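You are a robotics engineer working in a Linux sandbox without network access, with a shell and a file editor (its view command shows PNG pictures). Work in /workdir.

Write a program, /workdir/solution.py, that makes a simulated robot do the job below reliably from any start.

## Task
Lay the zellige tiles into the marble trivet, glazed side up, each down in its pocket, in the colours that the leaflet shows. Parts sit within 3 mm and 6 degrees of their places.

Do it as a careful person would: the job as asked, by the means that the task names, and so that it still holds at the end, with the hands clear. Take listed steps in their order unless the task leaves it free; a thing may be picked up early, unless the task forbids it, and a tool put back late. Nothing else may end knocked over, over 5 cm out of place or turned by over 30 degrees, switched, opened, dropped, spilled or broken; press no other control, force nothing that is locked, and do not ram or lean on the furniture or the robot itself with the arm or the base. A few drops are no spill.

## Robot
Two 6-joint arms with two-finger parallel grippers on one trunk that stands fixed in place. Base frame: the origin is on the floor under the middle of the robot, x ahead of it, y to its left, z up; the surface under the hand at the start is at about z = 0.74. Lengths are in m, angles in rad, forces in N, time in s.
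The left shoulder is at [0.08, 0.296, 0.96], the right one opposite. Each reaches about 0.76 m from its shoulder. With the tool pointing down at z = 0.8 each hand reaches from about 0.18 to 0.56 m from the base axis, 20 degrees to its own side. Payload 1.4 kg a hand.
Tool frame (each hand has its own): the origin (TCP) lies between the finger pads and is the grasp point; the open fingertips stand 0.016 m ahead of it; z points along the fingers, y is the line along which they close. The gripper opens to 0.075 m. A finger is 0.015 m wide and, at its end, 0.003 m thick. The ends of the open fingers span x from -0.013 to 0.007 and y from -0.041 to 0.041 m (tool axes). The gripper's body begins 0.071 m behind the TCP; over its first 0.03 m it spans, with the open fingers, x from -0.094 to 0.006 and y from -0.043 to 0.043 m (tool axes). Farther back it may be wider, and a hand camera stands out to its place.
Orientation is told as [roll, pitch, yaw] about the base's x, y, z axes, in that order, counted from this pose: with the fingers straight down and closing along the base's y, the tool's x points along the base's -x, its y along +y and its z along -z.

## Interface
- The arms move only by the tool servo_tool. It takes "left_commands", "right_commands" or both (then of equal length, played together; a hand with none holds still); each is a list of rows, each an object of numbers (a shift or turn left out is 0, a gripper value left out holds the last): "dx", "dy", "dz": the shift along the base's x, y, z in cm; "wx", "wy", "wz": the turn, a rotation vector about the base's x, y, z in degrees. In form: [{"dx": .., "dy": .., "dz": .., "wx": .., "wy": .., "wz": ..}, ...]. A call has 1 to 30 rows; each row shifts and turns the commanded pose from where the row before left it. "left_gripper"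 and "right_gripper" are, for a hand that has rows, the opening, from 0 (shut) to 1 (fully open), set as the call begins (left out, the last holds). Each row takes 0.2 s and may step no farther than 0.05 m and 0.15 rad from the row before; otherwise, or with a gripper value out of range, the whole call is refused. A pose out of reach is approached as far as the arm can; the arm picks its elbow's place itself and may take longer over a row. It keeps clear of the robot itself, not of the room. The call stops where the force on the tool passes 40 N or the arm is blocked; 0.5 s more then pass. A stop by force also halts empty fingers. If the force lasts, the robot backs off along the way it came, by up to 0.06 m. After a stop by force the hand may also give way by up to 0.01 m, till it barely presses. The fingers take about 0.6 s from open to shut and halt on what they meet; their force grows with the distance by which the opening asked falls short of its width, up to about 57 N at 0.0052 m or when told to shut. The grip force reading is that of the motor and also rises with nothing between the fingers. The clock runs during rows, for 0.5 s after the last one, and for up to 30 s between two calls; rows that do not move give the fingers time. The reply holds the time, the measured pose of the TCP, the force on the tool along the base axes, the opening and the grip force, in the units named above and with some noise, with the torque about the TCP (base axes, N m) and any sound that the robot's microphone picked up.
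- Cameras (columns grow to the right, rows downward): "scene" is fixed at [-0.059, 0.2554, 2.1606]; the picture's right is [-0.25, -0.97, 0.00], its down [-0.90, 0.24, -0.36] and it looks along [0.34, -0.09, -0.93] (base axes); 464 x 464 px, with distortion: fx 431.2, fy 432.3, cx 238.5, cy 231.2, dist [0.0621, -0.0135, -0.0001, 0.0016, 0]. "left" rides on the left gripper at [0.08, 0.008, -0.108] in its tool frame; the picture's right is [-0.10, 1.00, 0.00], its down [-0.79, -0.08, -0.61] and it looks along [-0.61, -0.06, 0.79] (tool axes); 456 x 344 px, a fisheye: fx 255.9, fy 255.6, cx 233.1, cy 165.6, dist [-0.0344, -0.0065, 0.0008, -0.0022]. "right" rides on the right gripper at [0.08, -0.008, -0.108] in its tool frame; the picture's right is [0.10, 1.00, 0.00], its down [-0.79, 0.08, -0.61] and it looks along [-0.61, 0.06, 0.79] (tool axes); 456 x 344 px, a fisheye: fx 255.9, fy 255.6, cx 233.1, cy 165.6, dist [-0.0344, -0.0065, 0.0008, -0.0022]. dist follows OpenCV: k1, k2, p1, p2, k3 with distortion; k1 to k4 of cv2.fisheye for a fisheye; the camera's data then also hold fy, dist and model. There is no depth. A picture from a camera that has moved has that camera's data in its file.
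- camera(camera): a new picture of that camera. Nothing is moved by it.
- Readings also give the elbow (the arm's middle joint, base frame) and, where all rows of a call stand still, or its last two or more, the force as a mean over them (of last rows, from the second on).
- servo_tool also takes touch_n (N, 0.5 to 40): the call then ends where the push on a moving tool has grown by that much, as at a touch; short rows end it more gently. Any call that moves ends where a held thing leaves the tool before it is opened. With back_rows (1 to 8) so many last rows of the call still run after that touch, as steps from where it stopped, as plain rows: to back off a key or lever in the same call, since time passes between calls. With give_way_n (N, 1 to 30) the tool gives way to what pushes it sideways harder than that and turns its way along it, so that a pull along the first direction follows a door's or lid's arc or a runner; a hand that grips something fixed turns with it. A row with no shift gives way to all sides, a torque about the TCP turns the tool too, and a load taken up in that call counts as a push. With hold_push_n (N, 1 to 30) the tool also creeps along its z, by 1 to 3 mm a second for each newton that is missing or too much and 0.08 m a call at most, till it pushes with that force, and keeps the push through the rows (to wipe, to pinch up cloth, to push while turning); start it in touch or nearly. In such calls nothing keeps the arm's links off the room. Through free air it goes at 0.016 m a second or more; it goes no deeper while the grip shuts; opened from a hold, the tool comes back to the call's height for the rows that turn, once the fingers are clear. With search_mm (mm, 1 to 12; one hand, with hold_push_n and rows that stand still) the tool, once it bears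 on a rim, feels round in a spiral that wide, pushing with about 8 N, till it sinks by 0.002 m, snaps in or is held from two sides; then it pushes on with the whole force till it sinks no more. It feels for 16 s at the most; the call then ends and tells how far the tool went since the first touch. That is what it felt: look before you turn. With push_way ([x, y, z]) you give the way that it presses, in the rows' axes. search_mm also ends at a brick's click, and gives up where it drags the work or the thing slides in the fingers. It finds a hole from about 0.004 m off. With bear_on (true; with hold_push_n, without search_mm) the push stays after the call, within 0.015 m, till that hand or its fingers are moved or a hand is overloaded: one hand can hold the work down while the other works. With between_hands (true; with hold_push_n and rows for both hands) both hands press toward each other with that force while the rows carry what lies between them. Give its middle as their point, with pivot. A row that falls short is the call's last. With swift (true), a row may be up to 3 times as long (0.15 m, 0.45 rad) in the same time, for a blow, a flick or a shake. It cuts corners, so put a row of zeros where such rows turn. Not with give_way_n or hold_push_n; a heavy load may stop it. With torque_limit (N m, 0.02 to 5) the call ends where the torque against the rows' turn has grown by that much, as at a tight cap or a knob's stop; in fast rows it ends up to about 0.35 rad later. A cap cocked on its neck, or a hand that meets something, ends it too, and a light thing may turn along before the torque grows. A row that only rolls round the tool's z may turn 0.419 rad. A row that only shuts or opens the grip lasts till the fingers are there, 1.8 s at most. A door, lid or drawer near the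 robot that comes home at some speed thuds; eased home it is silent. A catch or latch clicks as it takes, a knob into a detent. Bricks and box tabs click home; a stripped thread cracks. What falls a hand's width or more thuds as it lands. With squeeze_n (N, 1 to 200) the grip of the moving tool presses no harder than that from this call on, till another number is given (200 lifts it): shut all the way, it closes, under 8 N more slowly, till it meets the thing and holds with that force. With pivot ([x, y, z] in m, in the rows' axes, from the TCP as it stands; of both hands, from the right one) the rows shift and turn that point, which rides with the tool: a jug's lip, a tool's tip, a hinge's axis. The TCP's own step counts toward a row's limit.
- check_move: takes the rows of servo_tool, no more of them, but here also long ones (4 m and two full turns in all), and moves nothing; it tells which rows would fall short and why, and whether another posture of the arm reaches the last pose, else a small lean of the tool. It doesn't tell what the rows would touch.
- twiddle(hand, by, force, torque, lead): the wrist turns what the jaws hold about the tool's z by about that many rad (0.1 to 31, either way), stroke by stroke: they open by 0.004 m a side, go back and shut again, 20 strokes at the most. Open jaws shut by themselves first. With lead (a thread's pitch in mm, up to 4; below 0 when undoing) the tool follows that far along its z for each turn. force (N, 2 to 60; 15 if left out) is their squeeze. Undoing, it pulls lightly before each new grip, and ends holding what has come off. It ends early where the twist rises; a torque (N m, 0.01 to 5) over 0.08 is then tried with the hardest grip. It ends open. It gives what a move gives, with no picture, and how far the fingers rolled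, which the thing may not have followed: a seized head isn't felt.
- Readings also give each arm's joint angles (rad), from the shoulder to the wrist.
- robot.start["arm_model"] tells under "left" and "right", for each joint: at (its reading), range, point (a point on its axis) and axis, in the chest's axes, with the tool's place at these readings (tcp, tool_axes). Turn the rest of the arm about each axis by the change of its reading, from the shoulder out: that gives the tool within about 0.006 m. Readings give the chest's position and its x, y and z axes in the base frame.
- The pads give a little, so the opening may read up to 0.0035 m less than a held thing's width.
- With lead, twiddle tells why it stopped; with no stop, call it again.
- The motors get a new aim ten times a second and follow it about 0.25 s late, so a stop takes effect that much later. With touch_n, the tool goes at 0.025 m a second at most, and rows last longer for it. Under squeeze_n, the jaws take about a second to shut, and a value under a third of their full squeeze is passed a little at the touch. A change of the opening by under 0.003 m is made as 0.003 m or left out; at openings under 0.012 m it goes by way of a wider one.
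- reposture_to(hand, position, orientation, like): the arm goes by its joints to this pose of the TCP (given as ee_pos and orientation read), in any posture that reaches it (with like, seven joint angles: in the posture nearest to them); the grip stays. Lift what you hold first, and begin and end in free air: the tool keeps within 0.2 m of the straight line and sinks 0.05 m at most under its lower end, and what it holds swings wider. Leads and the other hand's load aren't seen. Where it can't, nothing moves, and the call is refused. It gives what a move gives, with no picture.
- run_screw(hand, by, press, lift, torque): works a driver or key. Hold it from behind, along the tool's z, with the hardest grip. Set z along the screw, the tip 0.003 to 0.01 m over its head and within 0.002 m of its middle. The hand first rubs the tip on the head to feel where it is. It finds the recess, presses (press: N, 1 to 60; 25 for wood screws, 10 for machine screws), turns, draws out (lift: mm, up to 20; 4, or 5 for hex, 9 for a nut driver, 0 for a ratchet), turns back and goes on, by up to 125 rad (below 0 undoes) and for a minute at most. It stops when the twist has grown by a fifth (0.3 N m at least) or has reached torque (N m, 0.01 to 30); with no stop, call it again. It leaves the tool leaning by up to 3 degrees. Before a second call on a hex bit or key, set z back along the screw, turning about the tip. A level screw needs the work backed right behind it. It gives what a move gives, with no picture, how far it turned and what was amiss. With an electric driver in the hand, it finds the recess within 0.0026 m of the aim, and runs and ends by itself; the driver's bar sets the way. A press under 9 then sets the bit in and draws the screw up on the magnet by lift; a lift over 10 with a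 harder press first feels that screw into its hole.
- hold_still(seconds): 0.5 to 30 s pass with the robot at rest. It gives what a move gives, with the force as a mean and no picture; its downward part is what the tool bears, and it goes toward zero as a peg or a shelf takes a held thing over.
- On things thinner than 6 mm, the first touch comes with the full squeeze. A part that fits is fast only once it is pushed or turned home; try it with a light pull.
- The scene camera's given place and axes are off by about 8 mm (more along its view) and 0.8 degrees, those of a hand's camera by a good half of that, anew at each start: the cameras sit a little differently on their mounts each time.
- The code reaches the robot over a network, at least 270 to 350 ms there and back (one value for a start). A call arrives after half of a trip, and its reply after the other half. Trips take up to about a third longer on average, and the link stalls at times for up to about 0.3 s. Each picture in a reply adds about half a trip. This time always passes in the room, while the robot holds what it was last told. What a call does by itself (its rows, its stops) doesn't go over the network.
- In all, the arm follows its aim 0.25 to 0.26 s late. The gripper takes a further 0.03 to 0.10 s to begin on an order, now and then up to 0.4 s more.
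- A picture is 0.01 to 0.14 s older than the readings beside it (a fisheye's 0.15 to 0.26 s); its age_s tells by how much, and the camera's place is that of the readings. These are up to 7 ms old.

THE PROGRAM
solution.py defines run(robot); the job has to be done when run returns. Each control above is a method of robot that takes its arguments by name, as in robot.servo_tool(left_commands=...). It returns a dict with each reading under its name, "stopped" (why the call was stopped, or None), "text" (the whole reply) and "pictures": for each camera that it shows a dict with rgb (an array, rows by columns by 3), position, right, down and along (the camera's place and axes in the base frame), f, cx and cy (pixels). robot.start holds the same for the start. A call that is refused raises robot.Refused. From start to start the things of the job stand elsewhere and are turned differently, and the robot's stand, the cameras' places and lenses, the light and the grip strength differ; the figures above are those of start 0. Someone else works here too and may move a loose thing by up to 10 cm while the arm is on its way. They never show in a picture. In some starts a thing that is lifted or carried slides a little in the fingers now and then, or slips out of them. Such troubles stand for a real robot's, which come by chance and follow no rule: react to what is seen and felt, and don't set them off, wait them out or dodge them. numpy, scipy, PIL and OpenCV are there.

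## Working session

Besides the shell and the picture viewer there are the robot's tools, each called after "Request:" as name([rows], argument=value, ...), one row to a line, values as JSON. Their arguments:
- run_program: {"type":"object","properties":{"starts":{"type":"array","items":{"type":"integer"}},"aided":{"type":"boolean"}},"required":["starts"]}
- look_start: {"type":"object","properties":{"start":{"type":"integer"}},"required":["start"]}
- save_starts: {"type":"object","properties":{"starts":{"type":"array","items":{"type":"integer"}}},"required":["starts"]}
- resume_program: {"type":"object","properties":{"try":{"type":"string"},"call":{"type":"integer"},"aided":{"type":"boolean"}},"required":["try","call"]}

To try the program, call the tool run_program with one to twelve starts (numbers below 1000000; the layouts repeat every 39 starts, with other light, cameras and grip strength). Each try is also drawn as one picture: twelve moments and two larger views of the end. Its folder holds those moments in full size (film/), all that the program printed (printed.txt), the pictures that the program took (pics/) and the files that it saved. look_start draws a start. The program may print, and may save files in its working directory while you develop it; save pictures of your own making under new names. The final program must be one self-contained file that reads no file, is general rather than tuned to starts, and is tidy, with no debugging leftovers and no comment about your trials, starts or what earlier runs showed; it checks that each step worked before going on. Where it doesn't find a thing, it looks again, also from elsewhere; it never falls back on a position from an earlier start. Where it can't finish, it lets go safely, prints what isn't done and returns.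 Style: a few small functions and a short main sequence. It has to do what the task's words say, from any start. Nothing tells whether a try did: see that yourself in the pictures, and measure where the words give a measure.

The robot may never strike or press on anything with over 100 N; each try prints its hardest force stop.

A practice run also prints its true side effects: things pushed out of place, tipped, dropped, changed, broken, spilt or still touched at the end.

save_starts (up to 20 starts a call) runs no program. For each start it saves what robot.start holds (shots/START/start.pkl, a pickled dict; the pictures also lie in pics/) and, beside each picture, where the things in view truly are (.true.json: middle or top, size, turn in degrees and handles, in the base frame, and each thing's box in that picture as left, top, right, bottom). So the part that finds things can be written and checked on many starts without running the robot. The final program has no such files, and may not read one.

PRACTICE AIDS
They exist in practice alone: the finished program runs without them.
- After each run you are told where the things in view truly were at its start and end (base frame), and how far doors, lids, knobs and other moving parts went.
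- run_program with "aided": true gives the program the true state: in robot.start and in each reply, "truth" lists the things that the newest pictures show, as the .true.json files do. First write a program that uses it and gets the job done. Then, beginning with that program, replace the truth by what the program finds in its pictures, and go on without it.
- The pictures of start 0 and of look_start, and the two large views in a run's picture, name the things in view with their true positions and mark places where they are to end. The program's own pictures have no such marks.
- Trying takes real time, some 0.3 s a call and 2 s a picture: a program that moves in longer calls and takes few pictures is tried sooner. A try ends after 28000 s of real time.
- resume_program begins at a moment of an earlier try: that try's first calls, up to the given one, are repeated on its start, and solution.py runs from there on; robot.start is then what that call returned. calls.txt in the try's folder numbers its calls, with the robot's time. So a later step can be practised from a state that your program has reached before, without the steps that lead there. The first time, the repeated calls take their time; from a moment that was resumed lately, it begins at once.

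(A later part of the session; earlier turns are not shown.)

```bash
cd /workdir && cat src/f_job.py
```

```text
# ---------------------------------------------------------------- handling one tile

HOVER = 11 * MM  # over its seat, a tile is then just clear of the marble


def line_up(arm, locate, tolerance):
    """Moves the tool to a pose in free air, which locate finds anew in each view. Returns the last view and pose."""
    for attempt in range(10):
        view = arm.look()
        goal = locate(view)
        miss = step_to(goal, arm.tool)
        if np.hypot(*miss[:2]) + 20 * MM * abs(miss[5]) < tolerance + (0.18 * attempt) ** 2 * MM and abs(miss[2]) < 4 * MM:
            return view, goal
        arm.approach(goal)
    raise Trouble(f"the {arm.name} hand does not come to rest where it should")


def sink(arm, goal, up):
    """Lowers the tool, which is lined up over a goal, to the goal's height."""
    def over():
        return (arm.tool - goal)[:3, 3] @ up

    arm.follow(arm.line(shifted(arm.aim, *(-over() * up)), 4 * MM), rest=1)
    if abs(over()) > 2 * MM:
        arm.steer(goal)
    if over() > 4 * MM:
        raise Trouble(f"the {arm.name} hand's fingers do not get down")


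def feel_top(grip, tile):
    """Touches a level tile with the shut fingers, for its height."""
    touch = tile.pose @ pose((0, 0, grip.bite)) @ grip.hold
    touch[:2, 3] += 33 * MM * max(0, grip.lean - 0.5) * touch[:2, 0]  # fingers that lean far slide ahead as they bear
    grip.arm.travel(shifted(touch, z=22 * MM), rest=2, opening=0)
    grip.arm.steer(shifted(touch, z=8 * MM))
    grip.arm.push_down()
    if grip.arm.reply[grip.arm.name + "_contact_force"][2] < 4:  # friction in the joints may pass for a touch
        grip.arm.push_down(rows=6, force=9)
    higher = grip.arm.tool[2, 3] - touch[2, 3]
    if abs(higher) > 9 * MM:
        raise Trouble(f"the {tile.name} is not felt where it was")
    tile.pose = shifted(tile.pose, z=higher + grip.arm.give)


def pick(grip, tile, obstacles):
    """Feels for the tile, lines the fingers up with it and shuts them on it."""
    arm, lies_level = grip.arm, tilt_of(tile.pose) < 5 * DEG
    gap = np.clip(grip.room(tile.pose, obstacles) / 2, 3 * MM, 6 * MM)
    above = pose((0, 0, grip.bite + 6 * MM)) @ grip.hold
    if lies_level:
        feel_top(grip, tile)
        arm.rise(tile.pose[2, 3] + 20 * MM)
    else:
        arm.travel(shifted(tile.pose @ above, z=20 * MM))
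    arm.follow([], rest=2, opening=grip.width + 2 * gap)
    arm.approach(tile.pose @ above)
    planned = tile.pose
    prior = near_to(planned, (5 * MM, 5 * MM, (0.25 if lies_level else 3) * MM), (0.2 * DEG, 0.2 * DEG, 10 * DEG))

    def locate(view):
        tile.pose, _, clear = search_tile(view, tile.shape, turned(tile.pose, 12 * DEG), 20, lambda T: prior)
        if clear < 0.45 or apart(tile.pose, planned) > 16 * MM:
            raise Trouble(f"the {tile.name} is not seen where it was")
        return tile.pose @ above

    line_up(arm, locate, min(gap / 2, 2.5 * MM))
    sink(arm, tile.pose @ grip.hold, tile.pose[:3, 2])
    load = Load(grip, tile)
    arm.follow([], rest=6, opening=0, squeeze_n=45)
    return load


class Load:
    """A tile between the fingers; held is its pose in the tool's frame."""

    def __init__(self, grip, tile):
        self.grip, self.arm, self.tile, self.raised = grip, grip.arm, tile, 0.0
        x, _, z = (inv(self.arm.tool) @ tile.pose)[:3, 3]
        self.held = pose((x, 0, z), inv(grip.hold)[:3, :3])

    @property
    def pose(self):
        return self.arm.tool @ self.held

    def ray(self):
        """The way from the camera to the tile, along which a picture tells little about its place."""
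        way = (self.pose - self.arm.tool @ self.arm.mount)[:3, 3]
        return way / np.linalg.norm(way)

    def overreach(self):
        """How far above its seat the tile is when the fingers come down on the marble."""
        return max(0, 7 * MM * np.sin(abs(self.grip.lean)) - apply(inv(self.held), TIP)[2] - PROUD)

    def is_held(self):
        return -4.5 * MM < self.arm.opening - self.grip.width < 1.5 * MM

    def check(self):
        if not self.is_held():
            raise Trouble(f"the {self.arm.name} hand does not hold the {self.tile.name}")

    def see(self, view, in_air=True):
        """Finds how the tile sits in the fingers, at its known distance from the camera, and hides it in the view."""
        self.check()
        shape, before, ray, to_tool = self.tile.shape, self.pose, self.ray(), inv(self.arm.tool)

        def prior(T):
            moved = step_to(self.held, to_tool @ T) / (4 * MM, 0.5 * MM, 4 * MM, 0.2 * DEG, DEG, 0.2 * DEG)
            return np.r_[moved, (T - before)[:3, 3] @ ray / (0.15 * MM)]

        T, _, clear = search_tile(view, shape, [before], 12 if in_air else 2, lambda T: prior, foot=in_air)
        if clear > 0.4:
            self.held = to_tool @ T
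        view.hide(apply(self.pose, np.concatenate([lifted(1.1 * OUTLINE[shape], z) for z in (0, -THICK)])))

    def foot_is_hidden(self, above, below):
        """Whether marble shows, in the second view, where the first one shows the tile's bare foot."""
        T = above.camera @ inv(self.arm.mount) @ self.held
        points = lines_in_sight(above, self.tile.shape, T)[:, 0]
        uv = above.pixels(apply(T, points[np.isclose(points[:, 2], -PROFILE[1, 1])] - (0, 0, 2.6 * MM)))
        return len(uv) > 3 and np.median((logs_of(sample(below.rgb, uv)) - logs_of(sample(above.rgb, uv)))[:, 2]) > 0.15

    def carry_over(self, goal):
        self.arm.travel(shifted(goal, z=26 * MM) @ inv(self.held), rest=2)
        self.arm.approach(shifted(goal, z=HOVER + 2 * MM) @ inv(self.held))

    def insert(self, seat_in, attempt):
        """Lowers the tile into the seat that seat_in finds in a view. Returns whether it went in."""
        def locate(view):
            self.see(view)
            return shifted(seat_in(view), z=HOVER) @ inv(self.held)

        above, _ = line_up(self.arm, locate, 0.9 * MM)
        self.arm.push_down(force=6 + attempt)
        below = self.arm.look()
        sunk = self.foot_is_hidden(above, below)
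        self.see(below, in_air=False)
        miss, ray, overreach = (self.pose - seat_in(below))[:3, 3], self.ray(), self.overreach()
        miss[2] -= overreach
        if np.linalg.norm(np.cross(miss, ray)) < 3 * MM and miss[2] < (4.5 if sunk else 1 + 0.4 * attempt) * MM:
            self.arm.give += 0.3 * np.clip(self.raised - miss @ ray * ray[2], -4 * MM, 4 * MM)
            return True
        if not sunk and miss[2] > 1.5 * MM:  # it stands on the marble, which tells its distance from the camera
            move = ray * np.clip(0.8 * (7 * MM - overreach - miss[2]) / ray[2], -4 * MM, 4 * MM)
            self.held, self.raised = inv(self.arm.tool) @ shifted(self.pose, *move), self.raised + move[2]
        return False


def let_go(arm):
    arm.follow([shifted(arm.aim, z=3 * MM)], rest=3, opening=arm.opening + 8 * MM)
    arm.rise(rest=3)


# ---------------------------------------------------------------- the job

SURVEY = [(0.27, 0.46, 0.94, -10), (0.42, 0.46, 0.90, 0), (0.55, 0.46, 0.89, 18),
          (0.55, 0.14, 0.89, 18), (0.42, 0.14, 0.90, 0), (0.27, 0.14, 0.94, -10)]
# Where the marble can be held between its rim and an empty pocket: the place, the hand's heading, and the width.
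HANDLES = ([((177 * MM * s, 0), np.pi / 2, 16 * MM) for s in (1, -1)]
           + [((72 * MM * s, 111.5 * MM * t), 0, 53 * MM) for s in (1, -1) for t in (1, -1)])
NOTHING = np.zeros((1, 3))
PATIENCE = 7  # setbacks in a row after which a kind of tile is given up


class Job:
    def __init__(self, robot):
        self.arms = [Arm(robot, "left"), Arm(robot, "right")]
        self.grips = {shape: [Grip(arm, shape, *hold, lean) for arm in self.arms for lean in LEANS
                              for hold in HOLDS[shape.removeprefix("overturned ")]] for shape in OUTLINE}
        self.pockets, self.tiles, self.doubted, self.places = all_pockets(), [], [], []
        self.trivet = self.trivet_at_first = self.load = self.kind = None
        self.troubles, self.setbacks = 0, collections.Counter()

    def use(self, arm):
        for other in self.arms:
            if other is not arm:
                other.park()
        return arm

    def empty(self, kind=None):
        return [pocket for pocket in self.pockets if not pocket.filled and kind in (None, pocket.kind)]

    def to_do(self):
        return [pocket for pocket in self.empty() if self.setbacks[pocket.kind] < PATIENCE and self.puts(pocket)]

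    def laid_points(self):
        return np.concatenate([NOTHING] + [top_points(p.shape, self.trivet @ p.seat) for p in self.pockets if p.filled])

    def obstacles(self, but=None):
        rim = apply(self.trivet, polygon_edges(lifted(RIM), 4 * MM)[:, 0])
        return np.concatenate([rim, self.laid_points()] + [top_points(t.shape, t.pose) for t in self.tiles if t is not but])

    def takes(self, tile):
        return options(self.grips[tile.shape], tile.shape, tile.pose, self.obstacles(tile))

    def puts(self, pocket, trivet=None):
        seat = (self.trivet if trivet is None else trivet) @ pocket.seat
        return options([grip for grip in self.grips[pocket.shape] if grip.firm], pocket.shape, seat, self.laid_points())

    # ------------------------------------------------------------ looking

    def get_bearings(self):
        """Finds the trivet, and on it the errors of both arms."""
        for arm in self.arms:
            arm.reset(arm.parked)
        for x, arm in itertools.product((0.38, 0.45, 0.3), self.arms):
            self.use(arm).travel(tool_pose((x, 0.1 * arm.side, 0.94), -20 * DEG * arm.side, 10 * DEG))
            trivet, share = find_trivet(arm.look(), self.pockets)
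            if share > 0.75:
                self.trivet = calibrate({arm: study_trivet(self.use(arm), trivet) for arm in self.arms}, trivet)
                self.trivet_at_first = self.trivet
                return
        raise Trouble("the trivet was not found")

    def survey(self):
        """Looks over the whole worktop, after each trouble from other places, for the trivet and the tiles."""
        views, aside = [], (0, 0.035, -0.035)[self.troubles % 3]
        for arm in self.arms:
            for x, y, z, lean in SURVEY:
                self.use(arm).travel(tool_pose((x, y * arm.side + aside, z), 0, lean * DEG), rest=5, opening=14 * MM)
                views.append(arm.look())
        self.locate_trivet(best_views(views, self.trivet[:3, 3]))
        self.check_laid(views)
        self.find_tiles(views)

    def locate_trivet(self, views):
        T, share = fit_trivet(views, self.trivet, self.pockets, (8, 5, 3, 2.5))
        if share < 0.5:
            guesses = [facing_as(guess, self.trivet) for guess in trivet_guesses(views[0])]
            T, share = best_fit(fit_trivet(views, guess, self.pockets, (8, 5, 3, 2.5)) for guess in guesses)
        if share < 0.45:
            raise Trouble("the trivet was not found again")
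        self.trivet = level((*T[:2, 3], TRIVET_Z), yaw_of(T))

    def trivet_in(self, view):
        """The trivet's pose as one view shows it, which leaves out the errors of that arm."""
        T, share = search_trivet(view, self.trivet, self.pockets)
        if share < 0.4:
            raise Trouble("the trivet is not where it was")
        return T

    def check_laid(self, views):
        trivet_in = functools.cache(lambda view: search_trivet(view, self.trivet, self.pockets)[0])
        for pocket in self.pockets:
            best = best_views(views, (self.trivet @ pocket.seat)[:3, 3])
            pocket.filled = pocket.filled and any(offset_in(view, pocket, trivet_in(view)) < 4.5 * MM for view in best)

    def find_tiles(self, views):
        """Takes as loose tiles the likeliest finds of each kind, as many as there are empty pockets."""
        finds = []
        for colour, spots in glaze_spots(views, self.trivet).items():
            laid = [self.trivet @ p.seat for p in self.pockets if p.filled and p.colour == colour]
            for spot in [s for s in spots if s[0] < 0.72 and all(apart(pose(s), T) > 20 * MM for T in laid)][:24]:
                tile, sure = identify(best_views(views, spot), colour, spot)
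                doubts = sum(t.colour == colour and apart(t.pose, pose(spot)) < 20 * MM for t in self.doubted)
                finds.append((sure * 0.6 ** (doubts + (colour == "black" and outside(self.trivet, spot) < 0)), tile))
        self.tiles = []
        for sure, tile in sorted(finds, key=first, reverse=True):
            if sure > 0.04 and self.lacks(tile) and all(apart(tile.pose, t.pose) > 25 * MM for t in self.tiles):
                self.tiles.append(tile)

    def lacks(self, tile):
        """Whether fewer loose tiles like this one are known than there are empty pockets for them."""
        def count(things):
            return sum(thing.shape in tile.shape and tile.colour in ("bare", thing.colour) for thing in things)

        return count(self.tiles) < count(self.empty())

    def study(self, tile):
        """Looks closely at a tile that seemed loose; it may turn out to be laid."""
        arm, tool = slanting_view(self.arms, tile.pose[:3, 3])
        self.use(arm).travel(tool, opening=FULL_OPENING)
        view = arm.look()
        for pocket in self.empty(tile.kind):
            if apart(self.trivet @ pocket.seat, tile.pose) < 15 * MM and is_laid(view, pocket, self.trivet_in(view)):
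                pocket.filled = True
                return self.tiles.remove(tile)
        T, clear = close_fit(view, tile)
        sunk = outside(self.trivet, T[:3, 3]) < 0 and T[2, 3] < TRIVET_Z + 5 * MM
        if clear < 0.45 or sunk or apart(T, tile.pose) > 28 * MM:
            self.doubted.append(tile)
            raise Trouble(f"the {tile.name} is not where it seemed to be")
        tile.pose, tile.studied = T, True
        if tilt_of(T) > 60 * DEG:
            self.topple(tile)
            raise Trouble(f"the {tile.name} stood on its side")

    # ------------------------------------------------------------ moving tiles

    def topple(self, tile):
        """Tips a tile that stands on its side over onto its back."""
        glazed = tile.pose if tile.shape in SHAPES else tile.pose @ OVER
        middle, back = apply(glazed, (0, 0, -THICK / 2)) + (0, 0, 2 * MM), -glazed[:3, 2] * (1, 1, 0)
        for arm, lean in itertools.product(sorted(self.arms, key=lambda arm: -arm.side * middle[1]), (20, 10, 34, 0)):
            start, end = (tips_at(middle + way * MM * back, arm.heading_to(middle), lean * DEG) for way in (-32, 18))
            if can_work(arm, start) and can_work(arm, end) and clears_leaflet(end):
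                self.use(arm).travel(shifted(start, z=20 * MM), opening=0)
                arm.approach(start)
                return arm.steer(end)

    def take(self, grip, tile, T):
        self.use(grip.arm)
        tile.pose = T
        self.load = pick(grip, tile, self.obstacles(tile))
        self.load.check()
        self.tiles.remove(tile)
        if tilt_of(T) < 5 * DEG and outside(self.trivet, T[:3, 3]) > 0:
            self.places.append(tile.pose[:3, 3])

    def lay(self, seat, pocket):
        """Lays the held tile into a pocket and sees that it lies in it."""
        arm, local = self.load.arm, inv(self.trivet) @ seat
        for attempt in range(6):
            self.load.carry_over(seat)
            if self.load.insert(lambda view: self.trivet_in(view) @ local, attempt):
                break
        else:
            raise Trouble(f"the {pocket.name} does not go down into its pocket")
        self.load = None
        let_go(arm)
        view = arm.look()
        pocket.filled = offset_in(view, pocket, self.trivet_in(view)) < 3.5 * MM
        if not pocket.filled:
            raise Trouble(f"the {pocket.name} does not lie in its pocket")
        self.setbacks[pocket.kind] = 0

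    def set_down(self, spot):
        """Leaves the held tile level at a free spot."""
        load = self.load
        load.carry_over(spot)
        load.see(load.arm.look())
        load.arm.steer(shifted(spot, z=7 * MM) @ inv(load.held))
        load.arm.push_down()
        load.tile.pose, self.load = level(load.pose[:3, 3], yaw_of(load.pose)), None
        self.tiles.append(load.tile)
        let_go(load.arm)

    def is_free(self, point, obstacles):
        return np.hypot(*(obstacles - point)[:, :2].T).min() > 55 * MM and outside(self.trivet, point) > 0

    def free_spots(self, obstacles):
        """Places before the trivet, or where tiles have lain, that are well clear of everything."""
        before = itertools.product((0.31, 0.27, 0.23), self.trivet[1, 3] + np.arange(-0.32, 0.33, 0.08), [TABLE_Z + THICK])
        return [spot for spot in [*before, *self.places] if self.is_free(spot, obstacles)]

    def detour(self, tile, takes):
        """The best move of a tile to a free spot, from where it can then be laid."""
        puts = [self.puts(pocket) for pocket in self.empty(tile.kind)]
        grips, obstacles, moves = set(takes).union(*puts), self.obstacles(tile), []
        for spot, yaw in itertools.product(self.free_spots(obstacles), np.arange(0, SYMMETRY[tile.shape], np.pi / 8)):
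            there = options(grips, tile.shape, level(spot, yaw), obstacles)
            cost, grip, start, end = cheapest(takes, there)
            if grip:
                cost += min((cheapest(there, put)[0] for put in puts), default=0) + 12 * max(0, 0.29 - spot[0])
                moves.append((cost, grip, start, end))
        if not moves:
            raise Trouble(f"the {tile.name} cannot be moved")
        return min(moves, key=first)

    def set_aside(self, tile):
        self.setbacks[self.kind] += 1
        _, grip, start, end = self.detour(tile, self.takes(tile))
        self.take(grip, tile, start)
        self.set_down(end)

    def tipping_poses(self, grip, obstacles):
        """Low poses over free spots, each with its cost, in which the hand leans so far back that its tile is past upright."""
        tipped = tool_pose((0, 0, 0), 0, max(grip.lean - 110 * DEG, -72 * DEG))
        for (x, y, _), heading in itertools.product(self.free_spots(obstacles), np.arange(0, 360, 30) * DEG):
            T = level((x, y, TRIVET_Z - lowest(tipped)), heading) @ tipped
            heel, wrist = apply(T, [(-0.094, 0, -0.071), (-TCP_ASIDE, 0, -TCP_AHEAD)])
            clear = max(x, heel[0]) < 0.5 and wrist[0] > 0.215 and self.is_free(heel, obstacles)
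            if clear and grip.arm.reaches(T) and grip.arm.reaches(shifted(T, z=40 * MM)):
                yield np.abs(grip.arm.joints(T)[0][3:]).max() + 12 * max(0, 0.29 - x) + grip.arm.shyness(T), T

    def turn_over(self, tile):
        """Takes an overturned tile with the hand leaning forward, and lets it roll out with the hand leaning back."""
        takes, obstacles = self.takes(tile), self.obstacles(tile)
        for grip in sorted(takes, key=lambda grip: takes[grip][0] + 8 * (not grip.firm) + 6 * abs(grip.lean - 40 * DEG)):
            if poses := list(self.tipping_poses(grip, obstacles)):
                _, tool = min(poses, key=first)
                self.take(grip, tile, takes[grip][1])
                grip.arm.travel(shifted(tool, z=40 * MM))
                grip.arm.steer(tool)
                grip.arm.follow([], rest=4, opening=FULL_OPENING)
                self.load = None
                return grip.arm.rise(0.88)

    def advance(self, kind):
        """Takes one step toward filling the pockets of a kind."""
        self.kind = kind
        strays = [tile for tile in self.tiles if tile.colour == "bare" or outside(self.trivet, tile.pose[:3, 3]) < 0]
        tiles = strays or [tile for tile in self.tiles if tile.kind == kind]
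        unknown = [tile for tile in tiles if not tile.studied]
        if not tiles:
            raise Trouble(f"no loose {kind[1]} {kind[0]} was found")
        if unknown:
            return self.study(max(unknown, key=lambda tile: tile.pose[1, 3]))
        if strays and strays[0].colour == "bare":
            self.turn_over(strays[0])
            raise Trouble("a tile lay upside down")
        if strays:
            return self.set_aside(strays[0])
        pockets = [pocket for pocket in self.to_do() if pocket.kind == kind]
        puts = [self.puts(pocket) for pocket in pockets]
        moves = [[cheapest(takes, put) for put in puts] for takes in map(self.takes, tiles)]
        pairs = zip(*linear_sum_assignment([[move[0] for move in row] for row in moves]))
        i, k = min(pairs, key=lambda pair: moves[pair[0]][pair[1]][0])
        _, grip, start, seat = moves[i][k]
        if not grip:
            return self.set_aside(tiles[i])
        self.take(grip, tiles[i], start)
        self.lay(seat, pockets[k])

    # ------------------------------------------------------------ bringing the trivet within reach

    def handy_place(self):
        """A place, hardly off the trivet's own, at which no hand has to lean far for the farthest pockets."""
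        def worst_cost(T):
            return max(min((grip.cost + strain for grip, (strain, _) in self.puts(pocket, T).items()), default=99)
                       for pocket in self.pockets)

        if worst_cost(self.trivet_at_first) < 3:
            return self.trivet
        goals = []
        for turn in np.array([0, 13, -13, 26, -26]) * DEG:
            goal = stepped(self.trivet_at_first, np.array([-44 * MM, 0, 0, 0, 0, turn]))
            room = min((outside(goal, tile.pose[:3, 3]) for tile in self.tiles), default=1)
            if room > 30 * MM or not turn:
                goals.append((worst_cost(goal) + 3 * abs(turn) + 40 * max(0, 60 * MM - room), goal))
        return min(goals, key=first)[1]

    def pinch(self, arm, goal):
        """Takes hold of the marble between the rim and an empty pocket at the arm's side. Returns the hold."""
        holds = []
        for (place, heading, width), flip, lean in itertools.product(HANDLES, (0, np.pi), LEANS):
            hold = tips_at((*place, -8 * MM), heading + flip, lean)
            T = self.trivet @ hold
            if T[1, 1] > 0.7 and arm.side * (T - self.trivet)[1, 3] > 0 and can_work(arm, T) and can_work(arm, goal @ hold):
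                holds.append((abs(lean - 12 * DEG) + T[0, 3] + 0.15 * arm.shyness(T), hold, width))
        if not holds:
            raise Trouble("the trivet cannot be taken hold of")
        _, hold, width = min(holds, key=first)
        arm.travel(shifted(self.trivet @ hold, z=26 * MM), opening=width + 30 * MM)
        arm.approach(shifted(self.trivet @ hold, z=14 * MM))
        _, over = line_up(arm, lambda view: shifted(self.trivet_in(view) @ hold, z=14 * MM), 1.5 * MM)
        sink(arm, shifted(over, z=-14 * MM), np.array([0, 0, 1]))
        arm.follow([], rest=6, opening=0, squeeze_n=200)
        if abs(arm.opening - width) > 7 * MM:
            raise Trouble(f"the {arm.name} hand does not hold the trivet")
        return inv(self.trivet) @ arm.tool

    def slide_trivet(self, goal, lift):
        """Both hands take some of the trivet's weight and slide it, for as long as their hold lasts."""
        self.use(None)
        holds = {arm: self.pinch(arm, goal) for arm in self.arms}
        start, step = self.trivet, step_to(self.trivet, goal)
        overhang = start[0, 3] - np.mean([arm.tool[0, 3] for arm in self.arms])
        step[1] += 0.4 * overhang * step_to(self.trivet_at_first, goal)[5]  # in a turn, the far end drags
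        way = [pose((0, 0, lift / 2))] + [shifted(stepped(start, s * step), z=lift) @ inv(start) for s in np.linspace(0, 1, 11)]
        with contextlib.suppress(Trouble):
            play({arm: [motion @ arm.aim for motion in way] for arm in self.arms}, rest=2)
            play({arm: [shifted(arm.tool, z=-2 * MM)] for arm in self.arms}, rest=2)
        for arm, hold in holds.items():
            self.trivet = arm.tool @ inv(hold) if arm.opening > 10 * MM else self.trivet
        play({arm: [] for arm in self.arms}, rest=3, opening=max(arm.opening for arm in self.arms) + 20 * MM)
        for arm in self.arms:
            arm.rise(0.85, rest=4)
        self.locate_trivet([arm.look() for arm in self.arms])

    def bring_within_reach(self):
        goal = self.handy_place()
        for lift in np.array([17, 20, 20, 22, 22]) * MM:
            short, *_, turn = step_to(goal, self.trivet)
            if short < 9 * MM and abs(turn) < 5 * DEG or apart(self.trivet, self.trivet_at_first) > 42 * MM:
                break
            self.slide_trivet(goal, lift)

    # ------------------------------------------------------------ the whole

    def note_trouble(self):
        self.troubles += 1
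        self.setbacks[self.kind] += 1
        for arm in self.arms:
            arm.mishaps.append(arm.tool)

    def free_hands(self):
        """Puts down what is still held, at a free spot if it can, and brings both hands up and clear."""
        if self.load and self.load.is_held():
            with contextlib.suppress(Trouble):
                self.set_down(self.detour(self.load.tile, {self.load.grip: (0, None)})[3])
        load, self.load = self.load, None
        if load and load.arm.opening > 10 * MM:
            with contextlib.suppress(Trouble):
                load.arm.push_down(rows=24)
            let_go(load.arm)
        for arm in self.arms:
            if apply(arm.tool, TIP)[2] < TRAVEL_Z - 15 * MM:
                let_go(arm)
        for arm in self.arms:
            arm.rise(0.85, rest=2)
            arm.reset(arm.tool)

    def work(self):
        """Does what is still to be done, from whatever state things are in, and sees afterwards that it is done."""
        if self.troubles:
            self.free_hands()
        if self.trivet is None:
            self.get_bearings()
        self.survey()
        if self.kind is None and self.setbacks[None] < PATIENCE:
            self.bring_within_reach()
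        for _ in range(3):
            while pockets := self.to_do():
                self.advance(pockets[0].kind)
            self.survey()
            if not self.to_do():
                break


def run(robot):
    job = Job(robot)
    while job.troubles < 30:
        try:
            job.work()
            break
        except (Trouble, ValueError) as trouble:
            print("Looking again:", trouble)
            job.note_trouble()
    with contextlib.suppress(Trouble):
        job.free_hands()
        job.use(None)
    print("Not laid:", ", ".join(pocket.name for pocket in job.empty()) or "nothing")
```

```bash
cd /workdir && cat dev.py && cat mk.sh tr.sh m3.py ed.py && ls runs | tail -30
```

```text
# ================= development hooks
import pickle, time, traceback, sys
np.set_printoptions(precision=1, suppress=True, linewidth=200)
U = np.array([1e3] * 3 + [1 / DEG] * 3)
LOG, VIEWS, STATE = [], [], {'calls': 0, 'troubles': 0, 'truth': None, 't': 0}
MAX_TROUBLES = 40
_out = open('trace.txt', 'w')
def say(*a): print(*a, file=_out, flush=True)
def wrapfn(owner, name, after=None, before=None):
    f = owner[name] if isinstance(owner, dict) else getattr(owner, name)
    def g(*a, **k):
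        c = before(*a, **k) if before else None
        r = f(*a, **k)
        if after: after(r, c, *a, **k)
        return r
    owner.__setitem__(name, g) if isinstance(owner, dict) else setattr(owner, name, g)
def _look(v, c, arm):
    v.index = len(VIEWS); v.truth = STATE['truth']
    lens = dict(v.lens); lens['rgb'] = cv2.imencode('.png', np.asarray(v.lens['rgb']))[1]
    VIEWS.append(dict(lens=lens, camera=v.camera, tool=arm.tool, opening=arm.opening, white=arm.white, side=arm.side, reading=arm.reading,
                      truth=STATE['truth'], t=STATE['t'], call=STATE['calls'], who=sys._getframe(2).f_code.co_name))
wrapfn(Arm, 'look', _look)
def P(T): return f"{T[:3,3]*1e3} y{yaw_of(T)/DEG:.0f} t{tilt_of(T)/DEG:.0f}"
def vs_truth(view, shape, T):
    c = apply(T, (0, 0, -.0085)); ts = [t for t in view.truth or [] if t['name'][:-5] in shape and np.linalg.norm(c - t['centre']) < .03]
    return f" err{(c - ts[0]['centre'])*1e3} tilt {tilt_of(T)/DEG:.0f}/{ts[0]['tilt']}" if ts else ''
def _fit(r, c, view, shape, guesses, *a, **k):
    who = sys._getframe(2).f_code.co_name; T = guesses[0]
    if who in ('locate', 'see') or who == 'offset_in' and sys._getframe(3).f_code.co_name == 'lay':
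        LOG.append(dict(kind=who, view=view.index, shape=shape, guess=T, T=r[0], share=r[2]))
        say(f'    {who} v{view.index} {r[2]:.2f}', step_to(T, r[0]) * U, vs_truth(view, shape, r[0]))
wrapfn(globals(), 'search_tile', _fit)
def _tf(r, c, view, tile):
    LOG.append(dict(kind='study', view=view.index, shape=tile.shape, colour=tile.colour, guess=tile.pose, T=r[0], share=r[1]))
    say(f'  study v{view.index} {tile.colour} {tile.shape} {r[1]:.2f} {P(r[0])}', vs_truth(view, tile.shape, r[0]))
wrapfn(globals(), 'close_fit', _tf)
def _ft(r, c, views, T, pockets, *a, **k):
    if sys._getframe(2).f_code.co_name in ('search_trivet', 'locate_trivet'):
        LOG.append(dict(kind='trivet', views=[v.index for v in views], guess=T, T=r[0], share=r[1], filled=[p.filled for p in pockets]))
        say(f'    trivet {r[1]:.2f}', step_to(T, r[0]) * U)
wrapfn(globals(), 'fit_trivet', _ft)
def _lu(arm, locate, tol):
    misses = []
    def loc(view):
        g = locate(view); misses.append(step_to(g, arm.tool)[[0, 1, 2, 5]] * U[[0, 1, 2, 5]]); return g
    try: return _line_up(arm, loc, tol)
    finally: say('   lined', len(misses), f'el{arm.joints(arm.tool)[0][2]:.2f}', *misses)
_line_up, line_up = line_up, _lu
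def _ins(load, seat_in, attempt):
    seats = []
    def f(view): seats.append(seat_in(view)); STATE['pose'] = load.pose; return seats[-1]
    r = _insert(load, f, attempt); say('   insert', r, step_to(seats[-1], STATE['pose']) * U, 'sunk', STATE['sunk'], f'give {load.arm.give*1e3:.1f} raised {load.raised*1e3:.1f} bite {-apply(inv(load.held), TIP)[2]*1e3:.1f}', 'F', np.array(load.arm.reply[load.arm.name + '_contact_force']), f'w{load.arm.opening*1e3:.1f}')
    return r
_insert, Load.insert = Load.insert, _ins
wrapfn(Load, 'foot_is_hidden', lambda r, c, *a: STATE.__setitem__('sunk', r))
wrapfn(Job, 'pinch', lambda r, c, job, arm, goal: say(f'   pinch {arm.name} w{arm.opening*1e3:.1f} lean {tilt_of(arm.tool @ DOWN)/DEG:.0f}'))
wrapfn(globals(), 'feel_top', lambda r, c, grip, tile: say('   felt', f'{(tile.pose[2, 3] - c) * 1e3:.1f}', 'F', grip.arm.reply[grip.arm.name + '_contact_force'][2]), lambda grip, tile: tile.pose[2, 3])
wrapfn(Job, 'take', lambda r, c, job, grip, tile, T: say(f'   width {grip.arm.opening*1e3:.1f} held', step_to(inv(grip.hold), job.load.held)[:3] * 1e3),
       lambda job, grip, tile, T: say(f"t={STATE['t']:.0f} call {STATE['calls']} {grip.arm.name} lean {grip.lean/DEG:.0f} w{grip.width*1e3:.0f} {tile.colour} {tile.shape} {P(T)}"))
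wrapfn(Job, 'lay', None, lambda job, seat, pocket: say('    ->', pocket.name, P(seat)))
wrapfn(Job, 'set_down', None, lambda job, spot: say('    -> table', P(spot)))
def _sv(r, c, job):
    LOG.append(dict(kind='survey', views=list(range(c, len(VIEWS))), trivet=job.trivet, filled=[p.filled for p in job.pockets], tiles=[vars(t).copy() for t in job.tiles]))
    say('survey: loose', len(job.tiles), 'laid', 19 - len(job.empty()), 'trivet', P(job.trivet), 'call', STATE['calls'], f'v{c}')
    for t in job.tiles: say('      ', *t.kind[::-1], P(t.pose))
wrapfn(Job, 'survey', _sv, lambda job, *a, **k: len(VIEWS))
wrapfn(Job, 'slide_trivet', lambda r, c, job, goal, lift: say('slid', P(c), '->', P(job.trivet), 'goal', P(goal)), lambda job, goal, lift: job.trivet)
wrapfn(Job, 'get_bearings', lambda r, c, job: say('bearings', P(job.trivet), [np.r_[a.errors[:6] / DEG, a.errors[6:9] * 1e3, a.errors[9:] / DEG] for a in job.arms]))
_T = Trouble.__init__
def _ti(self, *a):
    _T(self, *a); say('!! TROUBLE', *a, 'call', STATE['calls']); STATE['troubles'] += 1
    if STATE['troubles'] > MAX_TROUBLES: raise RuntimeError('too many troubles')
Trouble.__init__ = _ti
MOVES = []
_play = play
def play(paths, rest=0, opening=None, **options):
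    try: _play(paths, rest, opening, **options)
    finally:
        f = sys._getframe(1); who = []
        while f and len(who) < 5: who.append(f.f_code.co_name); f = f.f_back
        for arm, path in paths.items():
            r = arm.reply
            MOVES.append(dict(call=STATE['calls'], side=arm.side, n=len(path), rest=rest, aim=arm.aim, tool=arm.tool, told=arm.told, reading=arm.reading, who=who, t=r['time'], goal=STATE.get('goal'),
                              force=r[arm.name + '_contact_force'], w=arm.opening, q=r[arm.name + '_joint angles'], text=r['text'], options=options))
wrapfn(Arm, 'steer', None, lambda arm, T, *a, **k: STATE.__setitem__('goal', T))
class Counted:
    def __init__(s, r): s._r = r; s.start = r.start; s.Refused = r.Refused
    def __getattr__(s, n):
        f = getattr(s._r, n)
        def g(**k):
            STATE['calls'] += 1; r = f(**k)
            STATE['rows'] = len(k.get('left_commands', k.get('right_commands', [])))
            if n == 'camera': STATE['truth'] = r.get('truth')
            STATE['t'] = r.get('time', STATE['t'])
            return r
        return g
_run = run
def run(robot):
    try: _run(Counted(robot))
    except Exception: say(traceback.format_exc()); print(traceback.format_exc()[-200:])
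    finally: pickle.dump((LOG, VIEWS), open('log.pkl', 'wb')); pickle.dump(MOVES, open('moves.pkl', 'wb'))
DROPS = []
_carry = Load.carry_over
def _co(load, goal):
    STATE['carries'] = STATE.get('carries', 0) + 1
    if STATE['carries'] in STATE.get('drops', ()):
        arm = load.arm; arm.rise(); T = shifted(goal, z=45 * MM) @ inv(load.held); path = arm.arc(T)
        k = max(1, len(path) - 2 - STATE['carries'] % 4)
        arm.follow(path[:k]); say('   DROP at', P(load.pose)); arm.follow(path[k:] + path[-1:] * 2, opening=arm.opening + 12 * MM); arm.follow([], rest=4, opening=0)
        STATE['troubles'] -= 1
        raise Trouble('dropped on purpose')
    _carry(load, goal)
Load.carry_over = _co
_run2 = run
def run(robot):
    STATE['drops'] = next((d for p, d in DROPS if np.linalg.norm(np.subtract(p, robot.start['left_ee_pos'])) < 1e-3), ())
    STATE['flips'] = next((d for p, d in FLIPS if np.linalg.norm(np.subtract(p, robot.start['left_ee_pos'])) < 1e-3), [])
    _run2(robot)
FLIPS = []
_adv = Job.advance
def _advance(job, kind):
    if not STATE['flips']: return _adv(job, kind)
    kind = STATE['flips'].pop(); tile = min((t for t in job.tiles if t.kind == kind), key=lambda t: abs(t.pose[0, 3] - .45))
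    job.study(tile); job.turn_over(tile)
    arm = min(job.arms, key=lambda a: a.tool[2, 3])
    job.tiles.append(Tile(tile.shape, 'bare', level((*arm.tool[:2, 3], .76), 0)))
    if not STATE['flips']: STATE['troubles'] -= 1; raise Trouble('flipped on purpose')
Job.advance = _advance
wrapfn(Job, 'turn_over', lambda r, c, job, tile: say('   turned over', tile.name, *[P(a.tool @ DOWN) for a in job.arms]))
cd /workdir; cat src/*.py dev.py > solution.py; python3 -c "import ast;ast.parse(open('solution.py').read())"; python3 -m pyflakes solution.py 2>/dev/null; true
# usage: tr.sh run [context lines]
grep -v '^       \|^    trivet' runs/$1/trace.txt | grep -B${2:-4} TROUBLE | cut -c1-${3:-200}
from off import *
import sys
run=sys.argv[1]; a,b=map(int,sys.argv[2:4])
M=pickle.load(open(f'runs/{run}/moves.pkl','rb'))
for m in M:
    if a<=m['call']<=b: print(m['call'],'LR'[m['side']<0],m['n'],m['who'][1],'tip',apply(m['tool'],TIP)*1e3,'aim-tool',step_to(m['tool'],m['aim'])*U,'F',np.array(m['force']),'q',(joints_for(m['side'],m['reading'])[0]/DEG),'dq',(joints_for(m['side'],m['told'])[0]-joints_for(m['side'],m['reading'])[0])/DEG,'low %.0f'%(1e3*apply(m['tool'],CAMERA_BOX)[:,2].min()))
def sub(f,a,b,n=1):
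    s=open(f).read(); assert s.count(a)==n,(f,a,s.count(a)); open(f,'w').write(s.replace(a,b))
def between(f,a,b,new):
    s=open(f).read(); i=s.index(a); k=s.index(b,i) if b else len(s); open(f,'w').write(s[:i]+new+s[k:])
A,B,C,D,E,F=[f'src/{x}.py' for x in 'a_geometry b_vision c_find d_arm e_plan f_job'.split()]
026_start3
027_start10
027_start21
027_start33
027_start37
028_start10
028_start21
028_start24
028_start33
029_start21
029_start24
029_start32
029_start7
030_start15
030_start21
030_start38
030_start9
031_start15
031_start21
031_start24
031_start9
032_start32
033_start40
033_start41
033_start43
033_start44
033_start47
033_start51
033_start52
033_start57
```

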